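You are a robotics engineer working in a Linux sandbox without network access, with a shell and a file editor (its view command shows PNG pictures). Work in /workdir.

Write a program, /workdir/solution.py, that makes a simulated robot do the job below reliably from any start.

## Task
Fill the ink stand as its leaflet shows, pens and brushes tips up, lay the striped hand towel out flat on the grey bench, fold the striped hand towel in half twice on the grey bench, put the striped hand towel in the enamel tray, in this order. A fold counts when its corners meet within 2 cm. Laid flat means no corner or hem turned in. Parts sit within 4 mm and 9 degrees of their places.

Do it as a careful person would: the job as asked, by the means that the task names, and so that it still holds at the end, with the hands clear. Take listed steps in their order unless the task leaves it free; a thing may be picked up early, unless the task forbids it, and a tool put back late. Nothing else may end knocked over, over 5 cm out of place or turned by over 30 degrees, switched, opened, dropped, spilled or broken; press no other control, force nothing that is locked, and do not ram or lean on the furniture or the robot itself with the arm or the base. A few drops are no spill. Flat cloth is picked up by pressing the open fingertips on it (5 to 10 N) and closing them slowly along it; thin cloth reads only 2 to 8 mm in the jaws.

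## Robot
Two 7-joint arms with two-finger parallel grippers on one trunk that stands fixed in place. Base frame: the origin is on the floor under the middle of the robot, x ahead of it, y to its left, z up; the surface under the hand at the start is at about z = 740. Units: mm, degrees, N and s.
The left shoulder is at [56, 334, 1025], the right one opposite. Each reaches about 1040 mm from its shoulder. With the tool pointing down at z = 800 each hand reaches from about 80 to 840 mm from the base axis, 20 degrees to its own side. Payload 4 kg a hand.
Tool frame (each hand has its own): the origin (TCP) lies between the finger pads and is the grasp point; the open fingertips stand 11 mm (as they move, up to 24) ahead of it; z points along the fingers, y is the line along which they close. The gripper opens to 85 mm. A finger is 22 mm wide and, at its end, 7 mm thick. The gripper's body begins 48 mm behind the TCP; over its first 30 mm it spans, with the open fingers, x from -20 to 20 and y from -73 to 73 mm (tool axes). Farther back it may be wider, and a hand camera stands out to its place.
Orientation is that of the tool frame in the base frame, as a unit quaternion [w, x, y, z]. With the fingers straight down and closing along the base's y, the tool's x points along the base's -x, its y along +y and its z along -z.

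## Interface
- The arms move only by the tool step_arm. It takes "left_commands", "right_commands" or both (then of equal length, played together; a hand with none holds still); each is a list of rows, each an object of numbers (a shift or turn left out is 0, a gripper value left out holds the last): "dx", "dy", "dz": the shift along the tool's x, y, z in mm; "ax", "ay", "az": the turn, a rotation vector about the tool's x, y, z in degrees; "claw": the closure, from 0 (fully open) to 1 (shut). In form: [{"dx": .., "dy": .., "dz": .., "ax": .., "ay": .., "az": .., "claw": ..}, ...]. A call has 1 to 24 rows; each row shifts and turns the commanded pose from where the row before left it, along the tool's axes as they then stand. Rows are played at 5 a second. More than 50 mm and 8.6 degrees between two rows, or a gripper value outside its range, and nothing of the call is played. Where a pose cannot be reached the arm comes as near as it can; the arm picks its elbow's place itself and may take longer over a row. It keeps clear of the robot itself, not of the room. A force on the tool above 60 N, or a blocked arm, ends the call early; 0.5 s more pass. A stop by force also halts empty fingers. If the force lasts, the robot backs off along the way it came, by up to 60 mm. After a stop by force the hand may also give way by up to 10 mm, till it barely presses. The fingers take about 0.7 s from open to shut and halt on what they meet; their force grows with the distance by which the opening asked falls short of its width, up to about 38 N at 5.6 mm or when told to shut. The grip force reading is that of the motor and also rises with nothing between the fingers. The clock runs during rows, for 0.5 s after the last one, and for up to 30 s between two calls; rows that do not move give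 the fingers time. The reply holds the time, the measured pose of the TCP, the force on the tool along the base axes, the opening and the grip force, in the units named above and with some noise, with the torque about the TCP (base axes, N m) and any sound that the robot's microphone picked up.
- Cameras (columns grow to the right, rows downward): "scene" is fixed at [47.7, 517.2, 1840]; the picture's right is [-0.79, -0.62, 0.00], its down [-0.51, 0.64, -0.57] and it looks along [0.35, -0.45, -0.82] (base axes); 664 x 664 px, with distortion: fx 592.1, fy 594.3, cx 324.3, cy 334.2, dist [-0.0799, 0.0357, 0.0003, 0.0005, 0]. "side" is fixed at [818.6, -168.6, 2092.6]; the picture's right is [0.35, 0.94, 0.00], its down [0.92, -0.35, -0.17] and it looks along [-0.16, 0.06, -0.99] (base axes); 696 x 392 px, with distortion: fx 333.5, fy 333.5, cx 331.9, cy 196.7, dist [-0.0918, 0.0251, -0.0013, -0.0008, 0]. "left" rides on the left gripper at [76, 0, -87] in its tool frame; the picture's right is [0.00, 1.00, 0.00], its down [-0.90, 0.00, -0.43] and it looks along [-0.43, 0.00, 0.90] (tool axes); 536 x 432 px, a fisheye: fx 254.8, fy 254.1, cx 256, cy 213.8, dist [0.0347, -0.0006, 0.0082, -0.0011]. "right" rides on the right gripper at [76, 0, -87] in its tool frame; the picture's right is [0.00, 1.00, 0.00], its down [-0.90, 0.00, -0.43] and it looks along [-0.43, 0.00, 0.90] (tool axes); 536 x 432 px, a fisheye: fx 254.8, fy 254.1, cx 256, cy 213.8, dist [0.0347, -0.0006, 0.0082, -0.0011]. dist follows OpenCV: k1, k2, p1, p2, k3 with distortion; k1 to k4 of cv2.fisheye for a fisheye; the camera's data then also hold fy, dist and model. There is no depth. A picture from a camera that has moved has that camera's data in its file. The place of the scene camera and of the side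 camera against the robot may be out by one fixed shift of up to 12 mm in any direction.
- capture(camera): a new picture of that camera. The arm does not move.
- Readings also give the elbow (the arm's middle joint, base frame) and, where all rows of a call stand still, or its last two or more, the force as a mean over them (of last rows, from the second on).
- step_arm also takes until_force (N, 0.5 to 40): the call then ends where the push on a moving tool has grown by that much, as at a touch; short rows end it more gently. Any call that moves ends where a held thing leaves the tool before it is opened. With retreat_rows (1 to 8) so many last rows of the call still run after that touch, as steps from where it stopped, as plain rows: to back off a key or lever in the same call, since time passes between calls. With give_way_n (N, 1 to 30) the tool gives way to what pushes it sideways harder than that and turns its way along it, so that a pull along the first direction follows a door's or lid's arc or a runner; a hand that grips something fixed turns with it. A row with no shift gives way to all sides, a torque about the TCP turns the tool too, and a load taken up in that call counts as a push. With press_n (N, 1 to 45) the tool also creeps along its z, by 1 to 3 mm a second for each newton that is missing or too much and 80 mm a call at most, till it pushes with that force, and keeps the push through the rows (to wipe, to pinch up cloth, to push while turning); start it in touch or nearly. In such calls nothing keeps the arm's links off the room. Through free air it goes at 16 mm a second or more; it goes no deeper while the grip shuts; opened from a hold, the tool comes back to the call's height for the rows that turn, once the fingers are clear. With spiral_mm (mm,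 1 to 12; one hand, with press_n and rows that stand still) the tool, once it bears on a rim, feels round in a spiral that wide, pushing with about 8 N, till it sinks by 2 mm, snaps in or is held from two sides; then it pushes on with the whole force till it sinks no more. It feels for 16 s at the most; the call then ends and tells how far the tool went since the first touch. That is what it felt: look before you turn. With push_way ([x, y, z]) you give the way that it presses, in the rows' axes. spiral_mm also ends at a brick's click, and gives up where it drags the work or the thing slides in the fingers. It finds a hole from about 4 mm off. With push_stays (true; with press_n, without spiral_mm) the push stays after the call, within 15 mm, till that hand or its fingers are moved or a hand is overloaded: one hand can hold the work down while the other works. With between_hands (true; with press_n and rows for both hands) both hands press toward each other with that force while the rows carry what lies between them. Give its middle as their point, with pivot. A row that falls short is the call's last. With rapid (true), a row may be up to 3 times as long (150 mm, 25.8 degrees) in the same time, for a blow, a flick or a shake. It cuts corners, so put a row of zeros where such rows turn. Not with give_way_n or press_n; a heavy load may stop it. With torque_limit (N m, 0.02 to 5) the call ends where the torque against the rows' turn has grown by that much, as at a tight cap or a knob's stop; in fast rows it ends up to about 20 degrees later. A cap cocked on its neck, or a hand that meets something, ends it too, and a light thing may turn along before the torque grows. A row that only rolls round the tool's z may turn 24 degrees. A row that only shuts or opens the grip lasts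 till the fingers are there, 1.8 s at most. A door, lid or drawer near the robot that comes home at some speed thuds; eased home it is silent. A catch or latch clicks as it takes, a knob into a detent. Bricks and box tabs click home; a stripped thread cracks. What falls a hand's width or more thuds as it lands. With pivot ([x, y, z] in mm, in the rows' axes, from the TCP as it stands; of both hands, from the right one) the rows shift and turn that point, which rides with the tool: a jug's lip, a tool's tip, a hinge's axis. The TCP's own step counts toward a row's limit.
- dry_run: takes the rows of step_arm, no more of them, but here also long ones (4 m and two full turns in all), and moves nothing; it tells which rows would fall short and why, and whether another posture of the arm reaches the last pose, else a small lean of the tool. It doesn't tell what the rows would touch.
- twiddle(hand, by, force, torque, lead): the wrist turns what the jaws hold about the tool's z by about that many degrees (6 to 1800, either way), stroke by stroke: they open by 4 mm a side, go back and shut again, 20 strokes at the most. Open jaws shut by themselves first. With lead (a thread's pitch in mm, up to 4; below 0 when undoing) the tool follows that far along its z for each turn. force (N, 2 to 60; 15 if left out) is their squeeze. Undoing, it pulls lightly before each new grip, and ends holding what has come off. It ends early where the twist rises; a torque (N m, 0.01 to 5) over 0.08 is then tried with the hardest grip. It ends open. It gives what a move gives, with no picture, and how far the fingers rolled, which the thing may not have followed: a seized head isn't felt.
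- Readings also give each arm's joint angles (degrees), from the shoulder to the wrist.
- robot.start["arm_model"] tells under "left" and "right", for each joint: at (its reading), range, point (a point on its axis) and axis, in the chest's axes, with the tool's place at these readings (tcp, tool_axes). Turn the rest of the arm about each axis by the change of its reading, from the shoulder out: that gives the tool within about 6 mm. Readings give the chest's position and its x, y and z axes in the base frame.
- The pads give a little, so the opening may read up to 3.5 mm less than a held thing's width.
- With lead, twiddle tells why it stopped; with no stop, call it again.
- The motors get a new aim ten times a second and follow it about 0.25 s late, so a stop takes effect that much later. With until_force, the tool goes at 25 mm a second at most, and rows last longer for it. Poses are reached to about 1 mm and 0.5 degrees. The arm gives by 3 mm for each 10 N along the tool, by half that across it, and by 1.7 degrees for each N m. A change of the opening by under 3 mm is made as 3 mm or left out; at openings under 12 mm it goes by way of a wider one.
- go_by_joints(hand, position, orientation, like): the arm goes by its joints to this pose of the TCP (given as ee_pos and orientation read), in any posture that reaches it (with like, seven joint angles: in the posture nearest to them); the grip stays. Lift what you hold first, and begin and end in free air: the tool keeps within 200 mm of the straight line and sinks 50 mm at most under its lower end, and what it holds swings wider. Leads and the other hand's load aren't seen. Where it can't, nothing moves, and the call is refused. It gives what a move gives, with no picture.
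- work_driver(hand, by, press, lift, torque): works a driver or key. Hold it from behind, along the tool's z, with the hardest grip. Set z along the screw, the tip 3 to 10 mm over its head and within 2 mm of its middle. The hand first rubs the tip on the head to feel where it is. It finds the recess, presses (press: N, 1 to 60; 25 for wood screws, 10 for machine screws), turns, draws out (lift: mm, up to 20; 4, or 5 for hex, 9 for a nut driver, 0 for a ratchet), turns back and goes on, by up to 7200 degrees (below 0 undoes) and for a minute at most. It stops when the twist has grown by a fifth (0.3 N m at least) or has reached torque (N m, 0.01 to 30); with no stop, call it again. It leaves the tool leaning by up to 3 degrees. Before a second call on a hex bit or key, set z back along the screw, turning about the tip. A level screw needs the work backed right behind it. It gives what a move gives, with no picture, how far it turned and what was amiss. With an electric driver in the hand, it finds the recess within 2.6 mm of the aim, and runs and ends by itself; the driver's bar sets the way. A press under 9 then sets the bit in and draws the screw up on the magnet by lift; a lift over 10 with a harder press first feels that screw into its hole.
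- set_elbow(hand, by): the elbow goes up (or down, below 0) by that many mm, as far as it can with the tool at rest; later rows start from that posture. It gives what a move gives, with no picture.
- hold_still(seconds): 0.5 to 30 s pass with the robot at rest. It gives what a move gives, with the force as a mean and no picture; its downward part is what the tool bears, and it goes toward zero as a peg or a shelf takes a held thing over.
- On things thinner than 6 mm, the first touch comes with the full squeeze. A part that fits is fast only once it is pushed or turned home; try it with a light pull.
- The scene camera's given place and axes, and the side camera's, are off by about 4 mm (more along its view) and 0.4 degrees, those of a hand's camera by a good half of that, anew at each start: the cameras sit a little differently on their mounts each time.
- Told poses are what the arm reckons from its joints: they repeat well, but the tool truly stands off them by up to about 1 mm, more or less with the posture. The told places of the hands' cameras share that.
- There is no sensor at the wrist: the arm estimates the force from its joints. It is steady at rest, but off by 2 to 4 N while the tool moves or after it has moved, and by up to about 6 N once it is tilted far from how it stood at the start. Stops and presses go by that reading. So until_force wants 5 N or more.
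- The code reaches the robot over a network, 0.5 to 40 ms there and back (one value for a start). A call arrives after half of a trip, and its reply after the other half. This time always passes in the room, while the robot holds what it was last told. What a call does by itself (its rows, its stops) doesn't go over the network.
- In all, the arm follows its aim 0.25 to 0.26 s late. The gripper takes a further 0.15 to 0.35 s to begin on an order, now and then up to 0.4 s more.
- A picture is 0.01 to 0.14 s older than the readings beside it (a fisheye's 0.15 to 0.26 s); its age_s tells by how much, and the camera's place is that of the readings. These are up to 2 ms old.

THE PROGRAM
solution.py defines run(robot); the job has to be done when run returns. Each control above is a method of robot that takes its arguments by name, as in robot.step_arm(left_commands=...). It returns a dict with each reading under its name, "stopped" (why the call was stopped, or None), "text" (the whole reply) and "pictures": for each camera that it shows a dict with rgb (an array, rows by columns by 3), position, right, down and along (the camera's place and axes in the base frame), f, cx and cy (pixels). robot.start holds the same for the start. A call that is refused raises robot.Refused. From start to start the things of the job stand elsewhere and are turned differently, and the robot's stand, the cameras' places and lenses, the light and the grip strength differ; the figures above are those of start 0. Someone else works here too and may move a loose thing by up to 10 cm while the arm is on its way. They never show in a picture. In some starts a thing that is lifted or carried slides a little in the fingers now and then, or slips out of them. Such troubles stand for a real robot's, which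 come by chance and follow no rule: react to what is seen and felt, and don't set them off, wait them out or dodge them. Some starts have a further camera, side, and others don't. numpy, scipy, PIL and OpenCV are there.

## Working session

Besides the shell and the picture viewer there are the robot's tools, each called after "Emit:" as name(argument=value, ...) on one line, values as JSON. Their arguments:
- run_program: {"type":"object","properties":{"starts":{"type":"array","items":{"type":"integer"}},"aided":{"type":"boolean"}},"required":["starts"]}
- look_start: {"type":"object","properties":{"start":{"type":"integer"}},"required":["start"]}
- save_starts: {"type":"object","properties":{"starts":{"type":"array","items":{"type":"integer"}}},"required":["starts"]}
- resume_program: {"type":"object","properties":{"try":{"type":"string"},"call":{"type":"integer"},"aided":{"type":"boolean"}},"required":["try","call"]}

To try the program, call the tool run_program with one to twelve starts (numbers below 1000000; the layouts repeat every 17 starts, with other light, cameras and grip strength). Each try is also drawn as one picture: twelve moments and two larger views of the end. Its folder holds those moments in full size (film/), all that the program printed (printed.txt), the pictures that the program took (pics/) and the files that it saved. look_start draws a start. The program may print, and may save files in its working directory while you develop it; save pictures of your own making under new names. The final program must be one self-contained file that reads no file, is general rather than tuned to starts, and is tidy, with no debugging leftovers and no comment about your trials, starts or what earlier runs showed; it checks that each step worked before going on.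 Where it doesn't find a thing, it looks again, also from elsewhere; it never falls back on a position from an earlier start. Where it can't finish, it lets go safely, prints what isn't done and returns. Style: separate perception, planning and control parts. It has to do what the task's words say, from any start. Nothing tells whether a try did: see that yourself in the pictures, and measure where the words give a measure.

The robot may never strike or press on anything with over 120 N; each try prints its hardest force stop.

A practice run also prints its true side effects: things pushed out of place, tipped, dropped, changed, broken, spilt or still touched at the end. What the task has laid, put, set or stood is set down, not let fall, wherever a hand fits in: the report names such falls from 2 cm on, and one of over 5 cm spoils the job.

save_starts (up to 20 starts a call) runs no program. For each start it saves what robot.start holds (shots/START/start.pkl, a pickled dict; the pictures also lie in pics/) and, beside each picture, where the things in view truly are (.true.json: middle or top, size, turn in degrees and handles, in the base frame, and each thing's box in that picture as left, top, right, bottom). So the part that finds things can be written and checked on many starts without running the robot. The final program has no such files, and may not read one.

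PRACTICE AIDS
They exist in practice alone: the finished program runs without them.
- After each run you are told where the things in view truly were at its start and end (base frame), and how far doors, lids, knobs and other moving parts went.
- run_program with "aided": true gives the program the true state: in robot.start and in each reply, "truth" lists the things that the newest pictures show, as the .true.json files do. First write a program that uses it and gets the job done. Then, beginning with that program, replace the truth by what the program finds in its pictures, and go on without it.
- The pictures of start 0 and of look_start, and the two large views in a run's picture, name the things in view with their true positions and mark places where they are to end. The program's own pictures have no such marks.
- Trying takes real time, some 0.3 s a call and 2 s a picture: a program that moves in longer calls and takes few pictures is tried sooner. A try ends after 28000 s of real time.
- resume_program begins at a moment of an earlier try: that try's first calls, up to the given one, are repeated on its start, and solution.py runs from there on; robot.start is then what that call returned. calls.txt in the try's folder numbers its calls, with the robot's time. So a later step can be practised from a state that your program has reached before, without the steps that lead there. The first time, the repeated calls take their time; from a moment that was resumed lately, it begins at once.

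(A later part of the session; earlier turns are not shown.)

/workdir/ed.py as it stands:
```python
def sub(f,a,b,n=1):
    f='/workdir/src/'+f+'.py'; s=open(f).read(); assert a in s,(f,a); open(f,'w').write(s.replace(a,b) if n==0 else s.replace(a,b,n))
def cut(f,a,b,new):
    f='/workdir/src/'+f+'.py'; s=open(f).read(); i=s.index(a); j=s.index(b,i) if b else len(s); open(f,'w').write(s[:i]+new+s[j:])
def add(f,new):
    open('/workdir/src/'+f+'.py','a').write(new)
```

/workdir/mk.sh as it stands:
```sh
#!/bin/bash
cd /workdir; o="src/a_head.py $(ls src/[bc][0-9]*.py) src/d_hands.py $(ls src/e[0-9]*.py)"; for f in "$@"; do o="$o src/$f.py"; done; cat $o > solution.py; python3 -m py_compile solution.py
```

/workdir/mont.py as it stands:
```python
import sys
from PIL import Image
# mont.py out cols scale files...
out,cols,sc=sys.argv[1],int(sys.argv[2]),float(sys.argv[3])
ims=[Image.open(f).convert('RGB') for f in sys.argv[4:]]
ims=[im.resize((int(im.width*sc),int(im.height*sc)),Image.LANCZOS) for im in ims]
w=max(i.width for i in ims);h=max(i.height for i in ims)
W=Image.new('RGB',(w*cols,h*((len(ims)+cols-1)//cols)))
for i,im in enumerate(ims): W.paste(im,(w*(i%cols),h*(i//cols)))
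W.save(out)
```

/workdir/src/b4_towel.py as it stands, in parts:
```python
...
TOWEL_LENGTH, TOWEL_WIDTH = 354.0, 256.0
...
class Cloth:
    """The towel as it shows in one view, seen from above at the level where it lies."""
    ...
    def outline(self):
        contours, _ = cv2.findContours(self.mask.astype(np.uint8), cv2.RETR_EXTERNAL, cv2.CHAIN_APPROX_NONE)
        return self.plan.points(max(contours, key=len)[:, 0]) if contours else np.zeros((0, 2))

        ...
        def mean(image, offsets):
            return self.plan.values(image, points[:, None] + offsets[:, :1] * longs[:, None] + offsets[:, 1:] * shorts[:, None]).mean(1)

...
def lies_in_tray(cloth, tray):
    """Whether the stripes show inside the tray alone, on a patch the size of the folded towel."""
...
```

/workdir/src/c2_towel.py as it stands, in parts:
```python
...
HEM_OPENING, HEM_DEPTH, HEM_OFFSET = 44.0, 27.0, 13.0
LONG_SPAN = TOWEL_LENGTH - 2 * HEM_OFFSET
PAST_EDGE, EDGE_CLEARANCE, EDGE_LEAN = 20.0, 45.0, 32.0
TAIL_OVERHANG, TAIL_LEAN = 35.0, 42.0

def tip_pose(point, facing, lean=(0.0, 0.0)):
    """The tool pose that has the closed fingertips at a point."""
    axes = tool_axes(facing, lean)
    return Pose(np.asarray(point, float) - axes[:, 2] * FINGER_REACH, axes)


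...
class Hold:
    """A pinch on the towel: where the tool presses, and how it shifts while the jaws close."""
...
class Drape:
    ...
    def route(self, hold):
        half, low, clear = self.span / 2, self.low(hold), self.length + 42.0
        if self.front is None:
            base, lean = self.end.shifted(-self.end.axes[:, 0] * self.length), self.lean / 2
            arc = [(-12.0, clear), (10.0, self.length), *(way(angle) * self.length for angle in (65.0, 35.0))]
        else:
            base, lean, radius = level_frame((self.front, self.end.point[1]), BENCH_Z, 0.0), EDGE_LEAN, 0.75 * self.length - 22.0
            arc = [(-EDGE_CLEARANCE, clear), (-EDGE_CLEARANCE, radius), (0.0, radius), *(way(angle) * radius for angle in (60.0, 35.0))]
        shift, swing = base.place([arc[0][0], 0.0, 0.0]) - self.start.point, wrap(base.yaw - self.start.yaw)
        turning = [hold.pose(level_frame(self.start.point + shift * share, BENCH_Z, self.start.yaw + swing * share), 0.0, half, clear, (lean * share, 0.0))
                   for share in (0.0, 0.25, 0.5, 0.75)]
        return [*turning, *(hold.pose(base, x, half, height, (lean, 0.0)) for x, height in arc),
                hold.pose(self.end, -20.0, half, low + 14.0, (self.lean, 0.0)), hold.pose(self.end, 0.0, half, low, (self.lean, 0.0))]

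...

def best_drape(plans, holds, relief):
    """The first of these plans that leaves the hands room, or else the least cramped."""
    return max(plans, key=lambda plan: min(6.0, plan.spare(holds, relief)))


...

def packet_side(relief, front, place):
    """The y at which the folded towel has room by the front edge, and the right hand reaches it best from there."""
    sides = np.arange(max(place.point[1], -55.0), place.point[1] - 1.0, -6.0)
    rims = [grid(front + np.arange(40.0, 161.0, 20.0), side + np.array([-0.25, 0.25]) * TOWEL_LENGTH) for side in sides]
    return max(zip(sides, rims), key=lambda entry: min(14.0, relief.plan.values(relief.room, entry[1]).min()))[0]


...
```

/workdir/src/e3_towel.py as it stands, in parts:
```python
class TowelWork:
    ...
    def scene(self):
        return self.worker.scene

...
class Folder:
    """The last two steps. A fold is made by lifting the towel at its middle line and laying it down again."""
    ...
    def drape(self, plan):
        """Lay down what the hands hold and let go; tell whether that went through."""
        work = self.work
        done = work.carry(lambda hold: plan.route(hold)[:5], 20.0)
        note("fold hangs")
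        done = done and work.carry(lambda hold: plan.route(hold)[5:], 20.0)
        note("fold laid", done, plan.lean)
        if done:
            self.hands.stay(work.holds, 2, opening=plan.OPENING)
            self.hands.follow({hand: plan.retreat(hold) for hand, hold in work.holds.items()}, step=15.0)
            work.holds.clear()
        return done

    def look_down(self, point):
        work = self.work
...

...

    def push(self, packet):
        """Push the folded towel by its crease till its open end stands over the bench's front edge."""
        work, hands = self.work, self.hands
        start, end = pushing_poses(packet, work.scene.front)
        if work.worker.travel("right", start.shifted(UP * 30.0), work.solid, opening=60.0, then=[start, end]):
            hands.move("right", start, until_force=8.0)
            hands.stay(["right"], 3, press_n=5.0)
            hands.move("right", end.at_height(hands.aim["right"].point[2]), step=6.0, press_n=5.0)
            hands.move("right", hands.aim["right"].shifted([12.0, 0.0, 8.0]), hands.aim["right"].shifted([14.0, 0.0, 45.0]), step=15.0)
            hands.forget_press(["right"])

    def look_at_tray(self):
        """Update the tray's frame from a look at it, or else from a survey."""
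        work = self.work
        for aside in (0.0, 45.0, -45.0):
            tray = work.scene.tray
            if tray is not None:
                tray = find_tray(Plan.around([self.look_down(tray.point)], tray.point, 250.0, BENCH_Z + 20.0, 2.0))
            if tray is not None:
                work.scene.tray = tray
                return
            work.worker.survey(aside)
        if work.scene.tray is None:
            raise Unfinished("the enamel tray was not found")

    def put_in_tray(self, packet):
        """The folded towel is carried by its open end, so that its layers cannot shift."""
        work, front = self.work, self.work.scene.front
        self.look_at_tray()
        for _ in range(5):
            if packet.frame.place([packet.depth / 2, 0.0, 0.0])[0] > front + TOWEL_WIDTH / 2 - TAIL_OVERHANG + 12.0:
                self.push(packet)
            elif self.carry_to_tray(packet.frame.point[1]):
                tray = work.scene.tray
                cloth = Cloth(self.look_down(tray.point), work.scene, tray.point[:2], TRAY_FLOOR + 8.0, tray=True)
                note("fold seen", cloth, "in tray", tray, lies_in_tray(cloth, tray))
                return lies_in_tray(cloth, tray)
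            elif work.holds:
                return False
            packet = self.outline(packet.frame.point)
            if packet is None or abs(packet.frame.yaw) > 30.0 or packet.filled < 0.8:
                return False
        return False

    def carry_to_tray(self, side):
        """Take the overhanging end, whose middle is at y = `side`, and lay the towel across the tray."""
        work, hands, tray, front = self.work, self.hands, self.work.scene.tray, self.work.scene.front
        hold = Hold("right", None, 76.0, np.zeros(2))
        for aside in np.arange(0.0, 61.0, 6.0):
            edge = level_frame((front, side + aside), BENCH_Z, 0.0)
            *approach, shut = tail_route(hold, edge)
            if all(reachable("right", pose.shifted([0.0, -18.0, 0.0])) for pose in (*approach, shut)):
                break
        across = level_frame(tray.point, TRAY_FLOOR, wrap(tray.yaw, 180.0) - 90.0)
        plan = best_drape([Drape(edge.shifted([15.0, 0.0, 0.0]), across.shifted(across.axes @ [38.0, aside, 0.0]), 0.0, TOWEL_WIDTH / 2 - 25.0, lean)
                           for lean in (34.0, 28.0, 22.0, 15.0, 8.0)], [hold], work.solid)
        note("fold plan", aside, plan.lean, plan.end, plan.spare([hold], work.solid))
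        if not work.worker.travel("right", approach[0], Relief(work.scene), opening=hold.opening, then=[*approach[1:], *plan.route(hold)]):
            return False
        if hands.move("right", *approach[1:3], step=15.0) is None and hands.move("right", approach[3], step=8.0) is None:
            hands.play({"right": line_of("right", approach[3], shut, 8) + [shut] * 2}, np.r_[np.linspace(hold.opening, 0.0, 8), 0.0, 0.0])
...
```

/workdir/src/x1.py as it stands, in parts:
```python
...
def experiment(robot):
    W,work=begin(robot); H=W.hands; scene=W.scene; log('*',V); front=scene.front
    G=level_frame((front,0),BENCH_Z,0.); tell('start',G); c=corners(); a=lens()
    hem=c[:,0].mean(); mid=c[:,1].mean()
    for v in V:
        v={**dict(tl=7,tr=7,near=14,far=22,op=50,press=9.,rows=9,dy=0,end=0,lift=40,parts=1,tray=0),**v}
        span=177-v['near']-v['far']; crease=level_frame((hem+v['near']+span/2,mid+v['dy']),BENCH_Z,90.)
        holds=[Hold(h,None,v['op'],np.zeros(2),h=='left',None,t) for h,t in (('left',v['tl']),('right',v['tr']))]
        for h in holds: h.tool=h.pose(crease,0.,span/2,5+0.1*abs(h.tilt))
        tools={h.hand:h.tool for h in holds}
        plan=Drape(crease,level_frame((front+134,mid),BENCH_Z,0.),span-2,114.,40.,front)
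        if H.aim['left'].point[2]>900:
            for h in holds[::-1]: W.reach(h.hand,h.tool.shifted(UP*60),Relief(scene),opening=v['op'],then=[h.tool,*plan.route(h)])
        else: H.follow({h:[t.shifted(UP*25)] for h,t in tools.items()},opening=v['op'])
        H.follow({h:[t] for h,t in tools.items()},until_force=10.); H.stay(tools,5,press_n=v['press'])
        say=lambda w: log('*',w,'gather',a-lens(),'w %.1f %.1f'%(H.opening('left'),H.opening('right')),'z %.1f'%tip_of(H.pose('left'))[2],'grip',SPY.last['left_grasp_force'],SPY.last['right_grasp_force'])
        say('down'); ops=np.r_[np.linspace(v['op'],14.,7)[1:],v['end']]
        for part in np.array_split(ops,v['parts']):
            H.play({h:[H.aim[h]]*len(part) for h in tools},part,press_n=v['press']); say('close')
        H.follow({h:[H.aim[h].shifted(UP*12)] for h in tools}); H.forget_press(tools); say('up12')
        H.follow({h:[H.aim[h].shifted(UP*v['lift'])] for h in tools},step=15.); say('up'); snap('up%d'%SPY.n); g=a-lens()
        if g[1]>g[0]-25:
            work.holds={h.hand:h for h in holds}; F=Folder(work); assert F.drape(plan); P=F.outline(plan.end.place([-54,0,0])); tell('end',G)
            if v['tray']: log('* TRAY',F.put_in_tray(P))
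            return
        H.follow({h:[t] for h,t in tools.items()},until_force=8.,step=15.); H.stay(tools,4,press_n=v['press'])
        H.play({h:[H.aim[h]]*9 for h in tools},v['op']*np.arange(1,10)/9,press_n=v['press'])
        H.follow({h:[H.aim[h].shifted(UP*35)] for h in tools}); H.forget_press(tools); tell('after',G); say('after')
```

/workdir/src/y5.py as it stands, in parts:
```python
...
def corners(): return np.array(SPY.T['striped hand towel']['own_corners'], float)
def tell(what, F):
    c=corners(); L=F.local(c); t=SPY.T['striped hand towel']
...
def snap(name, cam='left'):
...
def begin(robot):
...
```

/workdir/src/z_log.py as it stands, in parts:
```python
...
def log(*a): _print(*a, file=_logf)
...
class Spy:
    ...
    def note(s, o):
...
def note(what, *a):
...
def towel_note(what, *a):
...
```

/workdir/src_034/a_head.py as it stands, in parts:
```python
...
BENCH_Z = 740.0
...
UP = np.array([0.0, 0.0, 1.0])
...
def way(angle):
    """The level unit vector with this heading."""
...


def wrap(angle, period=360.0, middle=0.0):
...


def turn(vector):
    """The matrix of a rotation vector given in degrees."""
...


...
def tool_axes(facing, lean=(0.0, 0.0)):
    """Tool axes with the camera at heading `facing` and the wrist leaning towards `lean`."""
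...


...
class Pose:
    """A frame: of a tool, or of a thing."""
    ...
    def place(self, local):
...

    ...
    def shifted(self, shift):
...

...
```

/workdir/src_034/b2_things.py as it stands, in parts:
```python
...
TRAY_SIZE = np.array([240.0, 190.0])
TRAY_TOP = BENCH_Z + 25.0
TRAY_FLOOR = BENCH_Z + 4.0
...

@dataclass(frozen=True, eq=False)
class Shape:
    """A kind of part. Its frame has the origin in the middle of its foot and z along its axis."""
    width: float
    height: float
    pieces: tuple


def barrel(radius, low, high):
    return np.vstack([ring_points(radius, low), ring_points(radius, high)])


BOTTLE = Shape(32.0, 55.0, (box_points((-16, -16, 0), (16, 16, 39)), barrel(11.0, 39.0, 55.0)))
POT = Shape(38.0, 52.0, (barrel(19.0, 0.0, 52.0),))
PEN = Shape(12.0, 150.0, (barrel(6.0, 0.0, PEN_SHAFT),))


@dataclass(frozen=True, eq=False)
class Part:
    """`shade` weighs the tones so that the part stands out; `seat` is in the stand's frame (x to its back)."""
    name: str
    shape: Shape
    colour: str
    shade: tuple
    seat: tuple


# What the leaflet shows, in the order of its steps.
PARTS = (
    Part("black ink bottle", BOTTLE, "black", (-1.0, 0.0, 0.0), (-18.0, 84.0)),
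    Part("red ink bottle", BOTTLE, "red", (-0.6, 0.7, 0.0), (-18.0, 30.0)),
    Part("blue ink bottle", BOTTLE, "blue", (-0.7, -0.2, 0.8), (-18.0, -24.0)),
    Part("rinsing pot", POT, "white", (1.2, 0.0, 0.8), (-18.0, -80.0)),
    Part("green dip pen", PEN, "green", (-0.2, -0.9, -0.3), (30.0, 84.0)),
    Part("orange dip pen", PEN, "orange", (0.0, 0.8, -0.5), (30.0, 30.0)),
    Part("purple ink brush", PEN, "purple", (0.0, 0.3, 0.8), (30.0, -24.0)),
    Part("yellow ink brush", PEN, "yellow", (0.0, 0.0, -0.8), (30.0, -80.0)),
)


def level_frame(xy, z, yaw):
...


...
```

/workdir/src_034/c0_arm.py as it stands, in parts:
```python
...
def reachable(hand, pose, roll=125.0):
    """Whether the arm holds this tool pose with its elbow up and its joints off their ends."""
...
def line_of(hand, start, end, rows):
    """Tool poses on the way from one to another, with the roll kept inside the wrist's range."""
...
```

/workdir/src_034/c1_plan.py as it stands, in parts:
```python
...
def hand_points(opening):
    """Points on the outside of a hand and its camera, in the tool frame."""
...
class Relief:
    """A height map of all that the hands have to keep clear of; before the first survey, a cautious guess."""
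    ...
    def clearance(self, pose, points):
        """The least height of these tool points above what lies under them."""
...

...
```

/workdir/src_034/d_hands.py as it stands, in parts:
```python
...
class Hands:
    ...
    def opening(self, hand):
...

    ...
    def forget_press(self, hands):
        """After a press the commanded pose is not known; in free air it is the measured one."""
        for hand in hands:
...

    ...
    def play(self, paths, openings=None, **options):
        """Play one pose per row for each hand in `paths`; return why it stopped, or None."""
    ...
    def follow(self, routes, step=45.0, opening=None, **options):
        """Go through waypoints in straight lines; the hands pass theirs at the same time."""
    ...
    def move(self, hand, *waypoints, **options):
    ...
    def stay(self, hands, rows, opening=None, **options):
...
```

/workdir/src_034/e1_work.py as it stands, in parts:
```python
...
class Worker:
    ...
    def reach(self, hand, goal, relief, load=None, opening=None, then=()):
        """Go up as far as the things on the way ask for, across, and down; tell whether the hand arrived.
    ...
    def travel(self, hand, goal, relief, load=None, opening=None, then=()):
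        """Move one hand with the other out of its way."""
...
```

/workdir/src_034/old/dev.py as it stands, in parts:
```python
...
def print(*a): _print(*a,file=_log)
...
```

```bash
cd /workdir; python3 - <<'E'
from ed import *
cut('c2_towel','@dataclass\nclass Drape','def best_drape','''@dataclass
class Drape:
    """How to lift the towel by a crease and lay it down again, drawn out along the x of `end`.

    `start` and `end` are frames with their origin between the hands, which are `span` apart along y; `length` hangs
    below them. The lower hem is sunk by `sink` beyond an `edge` and drawn over it, so that it cannot tuck under.
    With `lip`, the crease is bent up before it is let go, and keeps enough of that for a finger to get under it.
    """
    start: Pose
    end: Pose
    span: float
    length: float
    lean: float
    edge: Pose
    sink: float
    lip: bool = False

    OPENING = 22.0

    def low(self, hold):
        """The height of the fingertips' middle when the lower one is just over the ground."""
        return 4.0 + (self.OPENING / 2 + 7.0) * np.sin(np.radians(self.lean)) + 0.1 * abs(hold.tilt)

    def lift_route(self, hold):
        """Up till the towel hangs free, and round to beyond the edge."""
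        shift, swing = self.edge.place([-EDGE_CLEARANCE, 0.0, 0.0]) - self.start.point, wrap(self.edge.yaw - self.start.yaw)
        return [hold.pose(level_frame(self.start.point + shift * share, self.edge.point[2], self.start.yaw + swing * share),
                          0.0, self.span / 2, self.length + 42.0, (EDGE_LEAN * share * np.sign(self.lean), 0.0)) for share in np.linspace(0.0, 1.0, 5)]

    def lay_route(self, hold):
        half, low, radius = self.span / 2, self.low(hold), self.length - self.sink
        arc = [(-EDGE_CLEARANCE, radius), (0.0, radius), *(way(angle) * radius for angle in (60.0, 35.0))]
        ending = [(-20.0, low + 14.0, self.lean), (0.0, low, self.lean), *[(-7.0 + 0.17 * LIP, 14.0, LIP)] * self.lip]
        return [*(hold.pose(self.edge, x, half, height, (EDGE_LEAN, 0.0)) for x, height in arc),
                *(hold.pose(self.end, x, half, height, (lean, 0.0)) for x, height, lean in ending)]

    def route(self, hold):
        return self.lift_route(hold) + self.lay_route(hold)

    def retreat(self, hold):
        """Off the cloth along the fingers without lifting it, then up."""
        lean = LIP if self.lip else self.lean
        ahead, up = np.sin(np.radians(lean)) * 36.0, np.cos(np.radians(lean)) * 24.0
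        return [hold.pose(self.end, ahead, self.span / 2, self.low(hold) + up, (0.8 * lean, 0.0)),
                hold.pose(self.end, 1.2 * ahead, self.span / 2, self.low(hold) + 75.0, (0.5 * lean, 0.0))]

    def spare(self, holds, relief):
        """The room that the hands have at the end, in mm; far below 0 if it is out of reach."""
        body = hand_points(self.OPENING)
        body = body[body[:, 2] < 0.0]
        return min(relief.clearance(pose, body) if reachable(hold.hand, pose, 135.0) else -500.0
                   for hold in holds for pose in self.lay_route(hold)[4:] + self.retreat(hold))


''')
sub('c2_towel'," * share * np.sign(self.lean), 0.0))"," * share, 0.0))")
cut('c2_towel','def packet_side',None,'''def scoop_route(hold, crease):
    """Along the bench towards the raised crease, till the lower finger is under it; last, where the jaws have shut on it."""
    lean = np.radians(SCOOP_LEAN)

    def lower_tip(x, z, opening):
        return hold.pose(crease, x, 0.0, z + 7.0 * np.sin(lean), (SCOOP_LEAN, 0.0)).shifted(crease.axes @ [-np.cos(lean), 0.0, np.sin(lean)] * opening / 2)

    return [lower_tip(x, z, hold.opening) for x, z in ((30.0, 50.0), (16.0, 1.0), (-SCOOP_DEPTH, 1.0))] + [lower_tip(-SCOOP_DEPTH, 1.0, 4.0)]


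def tray_drape(crease, tray, lean):
    """From the bench over the tray's far rim and back across the tray, the crease ending on the side it came from."""
    across = level_frame(tray.point, TRAY_FLOOR, wrap(tray.yaw, 180.0) + 90.0)
    rim = level_frame(across.place([-TRAY_SIZE[1] / 2, 0.0, 0.0]), TRAY_TOP, across.yaw)
    return Drape(level_frame(crease.point, BENCH_Z, crease.yaw + 180.0), level_frame(across.place([TOWEL_WIDTH / 4 - 6.0, 0.0, 0.0]), TRAY_FLOOR, across.yaw),
                 0.0, TOWEL_WIDTH / 2 - 14.0, lean, rim, 12.0)
''')
sub('c2_towel',"TAIL_OVERHANG, TAIL_LEAN = 35.0, 42.0","LIP, SCOOP_LEAN, SCOOP_DEPTH = 10.0, 35.0, 18.0")
cut('e3_towel','    def push(self, packet)','    def look_at_tray','')
cut('e3_towel','    def put_in_tray',None,'''    def put_in_tray(self, packet):
        """The folded towel is taken by its raised crease, with a finger under all its layers."""
        work = self.work
        self.look_at_tray()
        for _ in range(3):
            if self.carry_to_tray(packet):
                tray = work.scene.tray
                cloth = Cloth(self.look_down(tray.point), work.scene, tray.point[:2], TRAY_FLOOR + 8.0, tray=True)
                note("fold seen", cloth, "in tray", tray, lies_in_tray(cloth, tray))
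                return lies_in_tray(cloth, tray)
            packet = None if work.holds else self.outline(packet.frame.point)
            if packet is None or abs(packet.frame.yaw) > 30.0 or packet.filled < 0.8:
                return False
        return False

    def carry_to_tray(self, packet):
        work, hands = self.work, self.hands
        crease = packet.frame.shifted(packet.frame.axes[:, 0] * packet.depth / 2)
        above, start, under, shut = scoop_route(Hold("right", None, 32.0, np.zeros(2)), crease)
        hold = Hold("right", shut, 32.0, np.zeros(2), camera_inward=False)
        plan = best_drape([tray_drape(crease, work.scene.tray, lean) for lean in (42.0, 36.0, 28.0, 20.0)], [hold], work.solid)
        note("fold plan", plan.lean, plan.end, plan.spare([hold], work.solid))
        if not work.worker.travel("right", above, Relief(work.scene), opening=hold.opening, then=[start, under, *plan.route(hold)]):
            return False
        hands.move("right", start, until_force=8.0)
        hands.move("right", under, step=6.0)
        note("fold under")
        hands.play({"right": line_of("right", under, shut, 4)}, [26.0, 20.0, 14.0, GENTLE_GRIP])
        note("fold held", hands.opening("right"))
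        if hands.opening("right") > GENTLE_GRIP + 0.8:
            work.holds["right"] = hold
            return self.drape(plan)
        hands.move("right", start, above, step=15.0, opening=hold.opening)
        return False
''')
sub('e3_towel',"plan.route(hold)[:5], 20.0","plan.lift_route(hold), 20.0")
sub('e3_towel',"plan.route(hold)[5:], 20.0","plan.lay_route(hold), 20.0")
sub('c2_towel',"LONG_SPAN = ","GENTLE_GRIP = 3.3\nLONG_SPAN = ")
sub('x1',"span-2,114.,40.,front)","span-2,114.,40.,level_frame((front,mid),BENCH_Z,0.),50.,True); globals().update(v.get('g',{}))")
sub('x1',"assert F.drape(plan); P=","assert F.drape(plan); note2(); P=")
add('x1','''
def note2():
    W=SPY.worker; H=W.hands; c=corners(); tell('released',level_frame((W.scene.front,0),BENCH_Z,0.))
    H.follow({'right':[H.aim['right'].shifted([0,-120,120])],'left':[tip_pose([W.scene.front+150,c[:,1].max()+40,790],75.,(0,45))]},opening=85.); snap('side')
    H.move('left',H.aim['left'].shifted(UP*100))
''')
E
grep -n "TRAY_SIZE =\|TRAY_TOP\b.*=" src/b2_things.py; echo "[dict(near=14,end=3.3,tray=1)]" > var.txt; ./mk.sh z_log y5 x1
```

```text
9:TRAY_SIZE = np.array([240.0, 190.0])
10:TRAY_TOP = BENCH_Z + 25.0
```

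Emit:
resume_program(try="035_start32", call=96, aided=true)

```text
start 32: the program ran to its end; ended at 308 s after 48 calls; force stops 0; side effects: none; picture: runs/039_start32/film.png
truly, at the start (base frame, mm): ink stand middle [677.0, -92.0, 753.0], turned -103.0 degrees; black ink bottle middle [648.0, 216.0, 776.0], turned -166.0 degrees; red ink bottle middle [654.0, 301.0, 776.0], turned 132.0 degrees; blue ink bottle middle [670.0, 128.0, 767.0], turned 129.0 degrees; rinsing pot middle [595.0, 82.0, 766.0], turned 118.0 degrees; green dip pen middle [452.0, 270.0, 764.0], turned -1.0 degrees; orange dip pen middle [366.0, 270.0, 764.0], turned -1.0 degrees; purple ink brush middle [495.0, 269.0, 764.0], turned -1.0 degrees; yellow ink brush middle [409.0, 270.0, 764.0], turned -1.0 degrees; striped hand towel middle [549.0, -81.0, 761.0], its own corners [[499.0, -171.0, 743.0], [492.0, -28.0, 741.0], [521.0, -72.0, 787.0], [620.0, -167.0, 778.0]], 26% lying open; grey bench top [686.0, -66.0, 740.0], turned -90.0 degrees; towel tray top [484.0, -349.0, 744.0], turned -89.0 degrees; pen board middle [498.0, 269.0, 749.0], turned -91.0 degrees; enamel tray middle [484.0, -349.0, 752.0], turned -89.0 degrees
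truly, at the end (base frame, mm): ink stand middle [677.0, -92.0, 753.0], turned -103.0 degrees; black ink bottle middle [648.0, 216.0, 776.0], turned -166.0 degrees; red ink bottle middle [654.0, 301.0, 776.0], turned 132.0 degrees; blue ink bottle middle [670.0, 128.0, 767.0], turned 129.0 degrees; rinsing pot middle [611.0, 82.0, 766.0], turned 115.0 degrees; green dip pen middle [452.0, 270.0, 764.0], turned -1.0 degrees; orange dip pen middle [366.0, 270.0, 764.0], turned -1.0 degrees; purple ink brush middle [495.0, 269.0, 764.0], turned -1.0 degrees; yellow ink brush middle [409.0, 270.0, 764.0], turned -1.0 degrees; striped hand towel middle [365.0, -35.0, 744.0], its own corners [[297.0, 45.0, 741.0], [292.0, 39.0, 743.0], [290.0, 44.0, 744.0], [322.0, 52.0, 746.0]], 27% lying open; grey bench top [686.0, -66.0, 740.0], turned -90.0 degrees; towel tray top [484.0, -349.0, 744.0], turned -89.0 degrees; pen board middle [498.0, 269.0, 749.0], turned -91.0 degrees; enamel tray middle [484.0, -349.0, 752.0], turned -89.0 degrees
```

```bash
cd /workdir; tail -n +8 runs/039_start32/log.txt | grep -v "^  #.* L " | cut -c1-170; cd runs/039_start32; python3 ../../mont.py ../../v/a.png 3 1 side.jpg i0*.jpg
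```

```text
  #4 t216 R 5 [478.2 -37.4 763.3] w50.7 g2 F [-3.1 -0.8  7.8] {'press_n': 9.0} 
* down gather [-0.  0.] w 50.7 50.7 z 740.6 grip 1.0 1.6
  #5 t219 R 7 [478.2 -36.7 766.8] w4.8 g5 F [-2.9  0.9 10.4] {'press_n': 9.0} 
* close gather [49.9 43. ] w 5.3 4.8 z 744.0 grip 6.6 5.3
  #6 t220 R 1 [477.4 -39.5 773.5] w4.8 g5 F [-0.8  0.   1.4]  
* up12 gather [50. 40.] w 4.8 4.8 z 751.3 grip 6.2 5.1
  #7 t222 R 3 [477.5 -38.5 813.2] w4.8 g5 F [-2.  -1.   0.4]  
* up gather [98.  85.9] w 4.8 4.8 z 791.1 grip 6.6 5.0
  #10 t228 R 23 [ 263.1 -107.7  916.1] w4.5 g4 F [-2.   1.8  0.2]  
* #10 t228 fold hangs meet [27  5  5 28  5 29] x [-39 -41 -42 -57] | open 0.08 top 170 z [43 40 39 63]
  #11 t234 R 23 [ 428.8 -108.6  777.2] w4.5 g4 F [-3.2 -0.3 -0.4]  
* #11 t234 fold laid True 40.0 meet [12  5  7 18  7 18] x [28 23 21 39] | open 0.24 top 29 z [1 2 4 5]
  #12 t235 R 2 [ 428.8 -108.6  776.2] w22.4 g0 F [-3.3 -1.5 -0.3]  
  #13 t237 R 6 [ 439.3 -108.5  854.3] w22.4 g0 F [-3.2 -1.2  0.7]  
* released w22.4 tip [ 141 -105   91] [27 56  1] [22 51  2] [20 56  4] [37 59  5] meet [11  5  7 17  7 17] top 14 0.27
  #14 t242 R 24 [ 439.8 -229.8  975.6] w85.1 g0 F [-2.2 -0.6  1.9]  
  #19 t252 R 13 [313.3 -36.4 988.4] w85.1 g0 F [-1.4  0.  -0.1]  
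  #21 cap right look_down<look_down wall 188
* #21 t254 fold seen area 0.26 [379.9 -27.4] -1.0 179.3 137.9 95.3 meet [11  5  7 17  7 17] x [27 22 20 37] | open 0.27 top 14 z [1 2 4 5]
* end w85.1 tip [ 21 -37 225] [27 56  1] [22 51  2] [20 56  4] [37 59  5] meet [11  5  7 17  7 17] top 14 0.27
  #22 t257 R 8 [ 420.1 -343.6  989.4] w85.1 g0 F [-1.9 -0.3  0.8]  
  #24 cap right look_down<look_down wall 197
* #24 t258 fold plan 42.0 [ 481.8 -287.4] 91.0 11.4 meet [11  5  7 17  7 17] x [27 22 20 37] | open 0.27 top 14 z [1 2 4 5]
  #25 t262 R 16 [481.  -29.5 823.3] w31.6 g0 F [-2.1  0.7 -0.2]  
  #26 t265 R 2 [466.3 -29.8 774.2] w31.6 g0 F [0.  1.4 1.9] {'until_force': 8.0} 
  #27 t267 R 6 [432.1 -28.5 773.1] w31.6 g0 F [-2.   1.4  2.9]  
* #27 t267 fold under meet [12  5  7 18  7 18] x [17 12 10 28] | open 0.26 top 15 z [1 2 4 5]
  #28 t269 R 4 [443.6 -28.9 764.9] w3.1 g0 F [-2.3 -0.5  1.6]  in row 4 (right hand): the held thing left the tool; the commanded pose is now the
* #28 t269 fold held 3.1 meet [16  5  8 23  7 22] x [20 14 13 36] | open 0.27 top 26 z [1 3 4 5]
  #29 t271 R 6 [479.5 -29.1 823. ] w31.9 g0 F [-3.3  0.7  0.5]  
  #30 t275 R 16 [317.2 -27.3 988.1] w85.1 g0 F [-1.7 -3.   0.3]  
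  #32 cap right look_down<look_down wall 248
* #32 t276 fold seen area 0.26 [369.8 -30.1] -3.3 182.2 138.3 92.7 meet [19  5  8 26  7 26] x [19 13 12 38] | open 0.27 top 23 z [1 3 4 5]
* #32 t276 fold plan 42.0 [ 481.8 -287.4] 91.0 11.4 meet [19  5  8 26  7 26] x [19 13 12 38] | open 0.27 top 23 z [1 3 4 5]
  #33 t280 R 16 [469.5 -35.5 823.5] w31.9 g0 F [-2.5  2.7 -0.5]  
  #34 t282 R 2 [455.3 -35.3 773.9] w31.9 g0 F [-1.4  1.4  0. ] {'until_force': 8.0} 
  #35 t284 R 6 [421.5 -33.4 773.5] w31.9 g0 F [-1.8  0.3  0.9]  
* #35 t284 fold under meet [20  5  8 27  7 26] x [10  5  3 30] | open 0.27 top 22 z [1 3 4 5]
  #36 t285 R 4 [433.1 -33.6 766.2] w3.9 g3 F [-2.4  0.   3.3]  
* #36 t285 fold held 3.9 meet [21  4  7 28  7 27] x [ 6  1 -1 27] | open 0.26 top 24 z [1 3 4 6]
  #37 t287 R 6 [469.  -35.9 823. ] w31.9 g0 F [-1.9 -0.8 -0.7]  
  #38 t291 R 16 [306.6 -30.1 988.4] w85.1 g0 F [0.  0.6 0.3]  
  #40 cap right look_down<look_down wall 295
* #40 t292 fold seen area 0.26 [361.3 -31.1] 0.0 183.0 144.0 89.8 meet [24  5  8 31  7 30] x [ 6  1 -1 30] | open 0.27 top 23 z [1 3 4 6]
* #40 t292 fold plan 42.0 [ 481.8 -287.4] 91.0 11.4 meet [24  5  8 31  7 30] x [ 6  1 -1 30] | open 0.27 top 23 z [1 3 4 6]
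  #41 t296 R 16 [463.4 -30.6 823. ] w32.5 g0 F [-2.   0.1 -0.6]  
  #42 t299 R 2 [449.8 -31.2 773.3] w32.5 g0 F [-1.2 -0.9  2.8] {'until_force': 8.0} 
  #43 t300 R 6 [416.1 -31.1 773.2] w32.5 g0 F [-1.9 -0.6  0.4]  
* #43 t300 fold under meet [23  4  7 30  7 29] x [ 1 -4 -6 24] | open 0.27 top 22 z [1 3 4 6]
  #44 t302 R 4 [426.5 -30.6 767.5] w3.1 g20 F [-3.2 -0.2  4.7]  
* #44 t302 fold held 3.1 meet [25  4  7 31  7 31] x [ -5 -10 -12  19] | open 0.27 top 23 z [1 3 4 6]
  #45 t304 R 6 [463.6 -30.6 822.7] w32.5 g0 F [-1.6 -0.2  0.4]  
  #46 t308 R 16 [298.1 -31.1 988. ] w84.8 g0 F [-3.1 -1.7  0.8]  
  #48 cap right look_down<look_down wall 338
* #48 t308 fold seen area 0.26 [366.5 -31. ] 6.6 183.9 145.5 89.1 meet [26  5  8 33  7 32] x [ 1 -4 -6 26] | open 0.27 top 23 z [1 3 4 6]
* TRAY False
```

View /workdir/v/a.png

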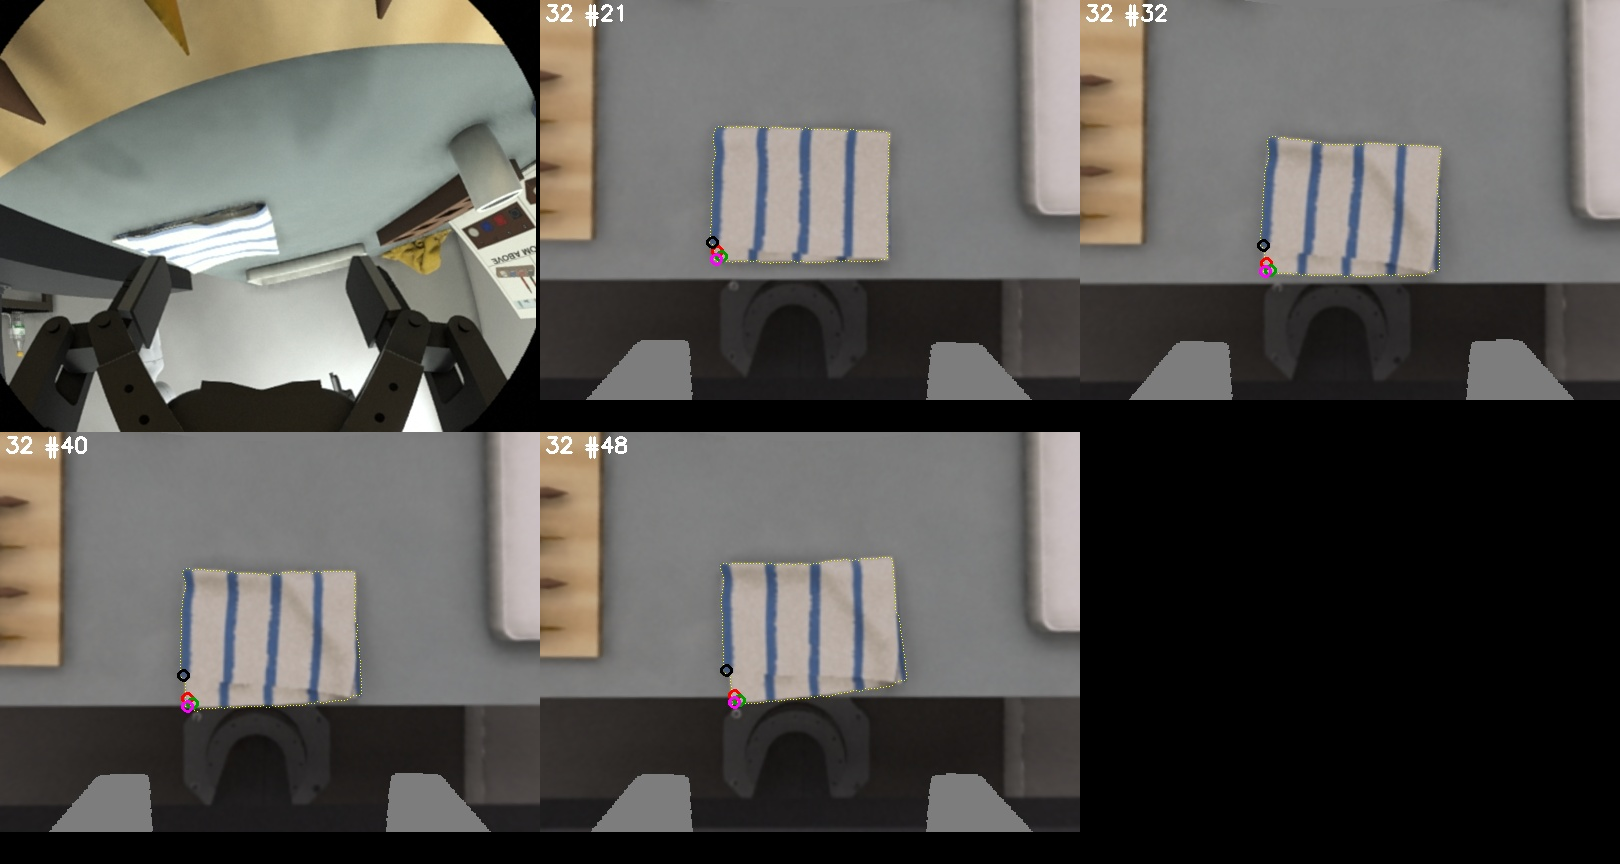

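```bash
cd /workdir; python3 - <<'E'
from PIL import Image
import glob
f=[f for f in sorted(glob.glob('runs/039_start32/pics/*_left.png'))]; print(f[-3:])
im=Image.open('runs/039_start32/side.jpg').rotate(180).rotate(-14,Image.BICUBIC,center=(340,200)).crop((235,140,445,250)).resize((1470,770),Image.LANCZOS); im.save('v/a.png')
E
```

```text
['runs/039_start32/pics/134_left.png', 'runs/039_start32/pics/143_left.png']
```

View /workdir/v/a.png

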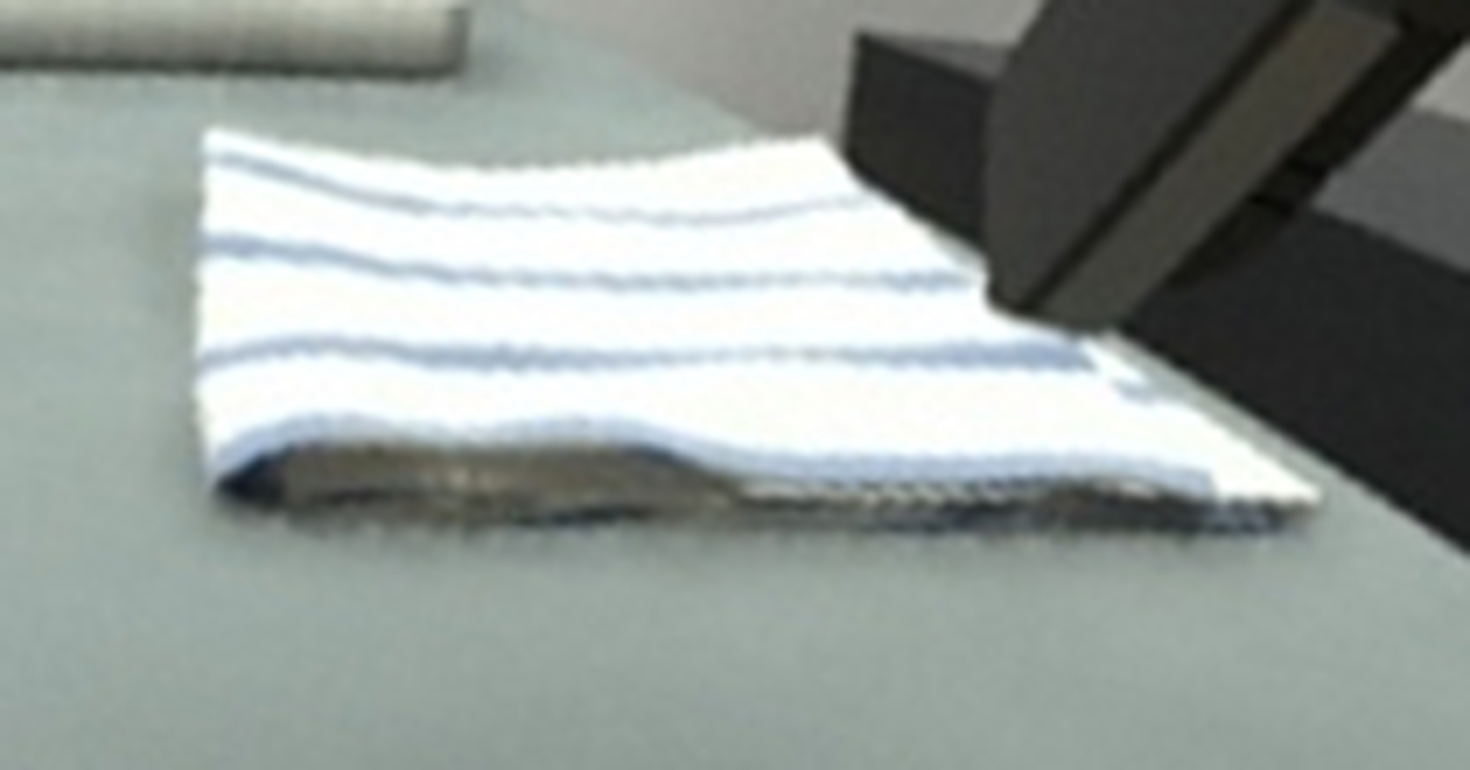

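```bash
cd /workdir; grep -n capture runs/039_start32/calls.txt | tail -7; cat > src/x2.py <<'E'
def experiment(robot):
    W,work=begin(robot); H=W.hands; scene=W.scene; log('*',V); front=scene.front; F=Folder(work); R=lambda:Relief(scene)
    G=level_frame((front,0),BENCH_Z,0.); tell('start',G); c=corners()
    P=F.outline(c.mean(0)+[60,-89,0]); crease=P.frame.shifted(P.frame.axes[:,0]*P.depth/2); tray=scene.tray
    across=level_frame(tray.point,TRAY_FLOOR,wrap(tray.yaw,180.)+90.)
    v={**dict(kind='P',inset=14,dy=12.6,op=50.,end=7.,lean=20.),**V}
    def T(fr,x,y,z,lean=0.,face=0.): 
        ax=fr.axes@turn([0,lean,0])@tool_axes(face); return Pose(fr.place([x,y,z])-ax[:,2]*24,ax)
    if v['kind']=='P':
        t=T(crease,-v['inset'],v['dy'],12.)
        W.travel('right',t.shifted(UP*40),R(),opening=v['op'])
        H.move('right',t,until_force=10.); H.stay(['right'],5,press_n=9.)
        ops=np.r_[np.linspace(v['op'],20.,6)[1:],v['end']]; H.play({'right':[H.aim['right']]*len(ops)},ops,press_n=9.); tell('pinched',G)
        H.move('right',H.aim['right'].shifted(UP*12)); H.forget_press(['right'])
        H.move('right',T(crease,-v['inset']-20,v['dy'],80.),step=15.); tell('half',G)
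        H.move('right',T(crease,-v['inset']-30,v['dy'],165.),step=15.); tell('up',G); snap('up','scene')
        H.move('right',T(across,-100,v['dy'],165.),step=20.); tell('over',across)
        H.move('right',T(across,-70,v['dy'],120.,10.),T(across,10,v['dy'],70.,15.),T(across,64-v['inset'],v['dy'],12.,5.),step=15.); tell('laid',across)
        H.move('right',T(across,64-v['inset'],v['dy'],4.,0.),until_force=6.); H.stay(['right'],3,press_n=5.)
        H.play({'right':[H.aim['right']]*6},np.linspace(20,v['op'],6),press_n=5.); H.move('right',H.aim['right'].shifted(UP*50)); H.forget_press(['right']); tell('free',across)
    cloth=Cloth(F.look_down(tray.point),scene,tray.point[:2],TRAY_FLOOR+8.,tray=True); towel_note('fold seen',cloth,'in tray',lies_in_tray(cloth,tray))
E
echo "dict()" > var.txt; ./mk.sh z_log y5 x2
```

```text
105:105 222.6 s capture
112:112 243.6 s capture
117:117 253.5 s capture
120:120 257.7 s capture
128:128 275.8 s capture
136:136 292.0 s capture
144:144 308.5 s capture
```

Emit:
resume_program(try="039_start32", call=117, aided=true)

```text
start 32: the program ran to its end; ended at 288 s after 21 calls; force stops 0; side effects: none; picture: runs/040_start32/film.png
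truly, at the start (base frame, mm): ink stand middle [677.0, -92.0, 753.0], turned -103.0 degrees; black ink bottle middle [648.0, 216.0, 776.0], turned -166.0 degrees; red ink bottle middle [654.0, 301.0, 776.0], turned 132.0 degrees; blue ink bottle middle [670.0, 128.0, 767.0], turned 129.0 degrees; rinsing pot middle [595.0, 82.0, 766.0], turned 118.0 degrees; green dip pen middle [452.0, 270.0, 764.0], turned -1.0 degrees; orange dip pen middle [366.0, 270.0, 764.0], turned -1.0 degrees; purple ink brush middle [495.0, 269.0, 764.0], turned -1.0 degrees; yellow ink brush middle [409.0, 270.0, 764.0], turned -1.0 degrees; striped hand towel middle [549.0, -81.0, 761.0], its own corners [[499.0, -171.0, 743.0], [492.0, -28.0, 741.0], [521.0, -72.0, 787.0], [620.0, -167.0, 778.0]], 26% lying open; grey bench top [686.0, -66.0, 740.0], turned -90.0 degrees; towel tray top [484.0, -349.0, 744.0], turned -89.0 degrees; pen board middle [498.0, 269.0, 749.0], turned -91.0 degrees; enamel tray middle [484.0, -349.0, 752.0], turned -89.0 degrees
truly, at the end (base frame, mm): ink stand middle [677.0, -92.0, 753.0], turned -103.0 degrees; black ink bottle middle [648.0, 216.0, 776.0], turned -166.0 degrees; red ink bottle middle [654.0, 301.0, 776.0], turned 132.0 degrees; blue ink bottle middle [670.0, 128.0, 767.0], turned 129.0 degrees; rinsing pot middle [611.0, 82.0, 766.0], turned 115.0 degrees; green dip pen middle [452.0, 270.0, 764.0], turned -1.0 degrees; orange dip pen middle [366.0, 270.0, 764.0], turned -1.0 degrees; purple ink brush middle [495.0, 269.0, 764.0], turned -1.0 degrees; yellow ink brush middle [409.0, 270.0, 764.0], turned -1.0 degrees; striped hand towel middle [474.0, -355.0, 756.0], its own corners [[455.0, -408.0, 745.0], [423.0, -400.0,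 746.0], [413.0, -399.0, 745.0], [405.0, -383.0, 765.0]], 20% lying open; grey bench top [686.0, -66.0, 740.0], turned -90.0 degrees; towel tray top [484.0, -349.0, 744.0], turned -89.0 degrees; enamel tray middle [484.0, -349.0, 752.0], turned -89.0 degrees; pen board middle [498.0, 269.0, 749.0], turned -91.0 degrees
```

```bash
cd /workdir; tail -n +2 runs/040_start32/log.txt | grep -v "^  #.* L " | cut -c1-170; cd runs/040_start32; python3 - <<'E'
from PIL import Image
Image.open('up.jpg').crop((300,150,600,450)).resize((600,600)).save('up2.jpg')
E
python3 ../../mont.py ../../v/a.png 3 1 up2.jpg i0*.jpg
```

```text
* start w85.1 tip [ 21 -37 225] [27 56  1] [22 51  2] [20 56  4] [37 59  5] meet [11  5  7 17  7 17] top 14 0.27
  #1 t255 R 1 [319.8 -33.  987.8] w85.1 g0 F [-1.7 -0.6  0.4]  
  #3 cap right look_down<look_down wall 5
* #3 t256 fold seen area 0.26 [380.1 -27.4] -1.0 179.3 137.0 95.5 meet [11  5  7 17  7 17] x [27 22 20 37] | open 0.27 top 14 z [1 2 4 5]
  #4 t257 R 5 [436.5 -15.3 815.8] w50.4 g0 F [-1.2  0.4  1.6]  
  #5 t259 R 1 [435.8 -15.1 775.8] w50.4 g0 F [-0.5 -2.4  1. ] {'until_force': 10.0} 
  #6 t261 R 5 [436.3 -14.9 764.6] w50.7 g1 F [-2.4 -3.1  7.3] {'press_n': 9.0} 
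  #7 t264 R 6 [436.8 -12.8 768. ] w8.4 g16 F [-1.7 -0.2  9.9] {'press_n': 9.0} 
* pinched w8.4 tip [141 -13   4] [37 51  1] [31 47  2] [30 52  4] [42 44  6] meet [ 9  5  7 14  7 12] top 50 0.22
  #8 t265 R 1 [435.4 -15.  774.4] w7.3 g12 F [-0.3 -0.1  0.3]  
  #9 t266 R 5 [414.6 -16.  844.2] w7.3 g11 F [-2.4  1.   1.2]  
* half w7.3 tip [119 -16  80] [64 30  1] [52 35  4] [51 39  2] [61 27 35] meet [34  4 13 36 15 33] top 105 0.15
  #10 t268 R 6 [404.6 -16.  929.2] w7.3 g12 F [-0.6 -0.7 -1.4]  
* up w7.3 tip [109 -16 165] [51 20 76] [43 29 84] [47 39 85] [ 51  30 122] meet [47 10 14 38 21 38] top 191 0.12
  #13 t274 R 22 [ 473.8 -444.8  934.1] w5.9 g8 F [-2.6 -0.4  0.5]  
* over w5.9 tip [-100   11  166] [-149   26   58] [-155   39   63] [-151   48   63] [-178   44  111] meet [63  9 15 55 22 53] top 188 0.11
  #14 t278 R 16 [ 470.7 -293.1  781.2] w5.9 g7 F [-0.8  0.   4.1]  
* laid w5.9 tip [50 12 13] [-65  29   1] [-56  60   1] [-56  68   1] [-39  66  29] meet [52  8 32 32 39 33] top 53 0.18
  #15 t279 R 1 [ 471.8 -293.9  778.7] w5.9 g7 F [-1.8 -0.6  4.4] {'until_force': 6.0} in row 1 (right hand): the force on the tool changed by as much as was asked; the 
  #16 t280 R 3 [ 471.9 -293.7  778.4] w5.9 g7 F [-1.6 -0.9  5.2] {'press_n': 5.0} 
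  #17 t283 R 6 [ 472.  -294.5  771.1] w49.6 g0 F [-1.8 -0.1  3.5] {'press_n': 5.0} 
  #18 t284 R 2 [ 471.2 -294.9  820.5] w49.6 g0 F [-2.  -0.7 -0.1]  
* free w49.6 tip [49 11 53] [-63  29   1] [-54  61   2] [-53  71   1] [-37  79  21] meet [59 10 33 26 42 31] top 52 0.2
  #19 t287 R 12 [ 420.5 -344.3  988.8] w85.1 g0 F [-0.7 -2.1  0.5]  
  #21 cap right look_down<look_down wall 184
* #21 t288 fold seen area 0.53 in tray True meet [59 10 33 26 42 31] x [159 127 117 109] | open 0.2 top 52 z [ 5  6  5 25]
```

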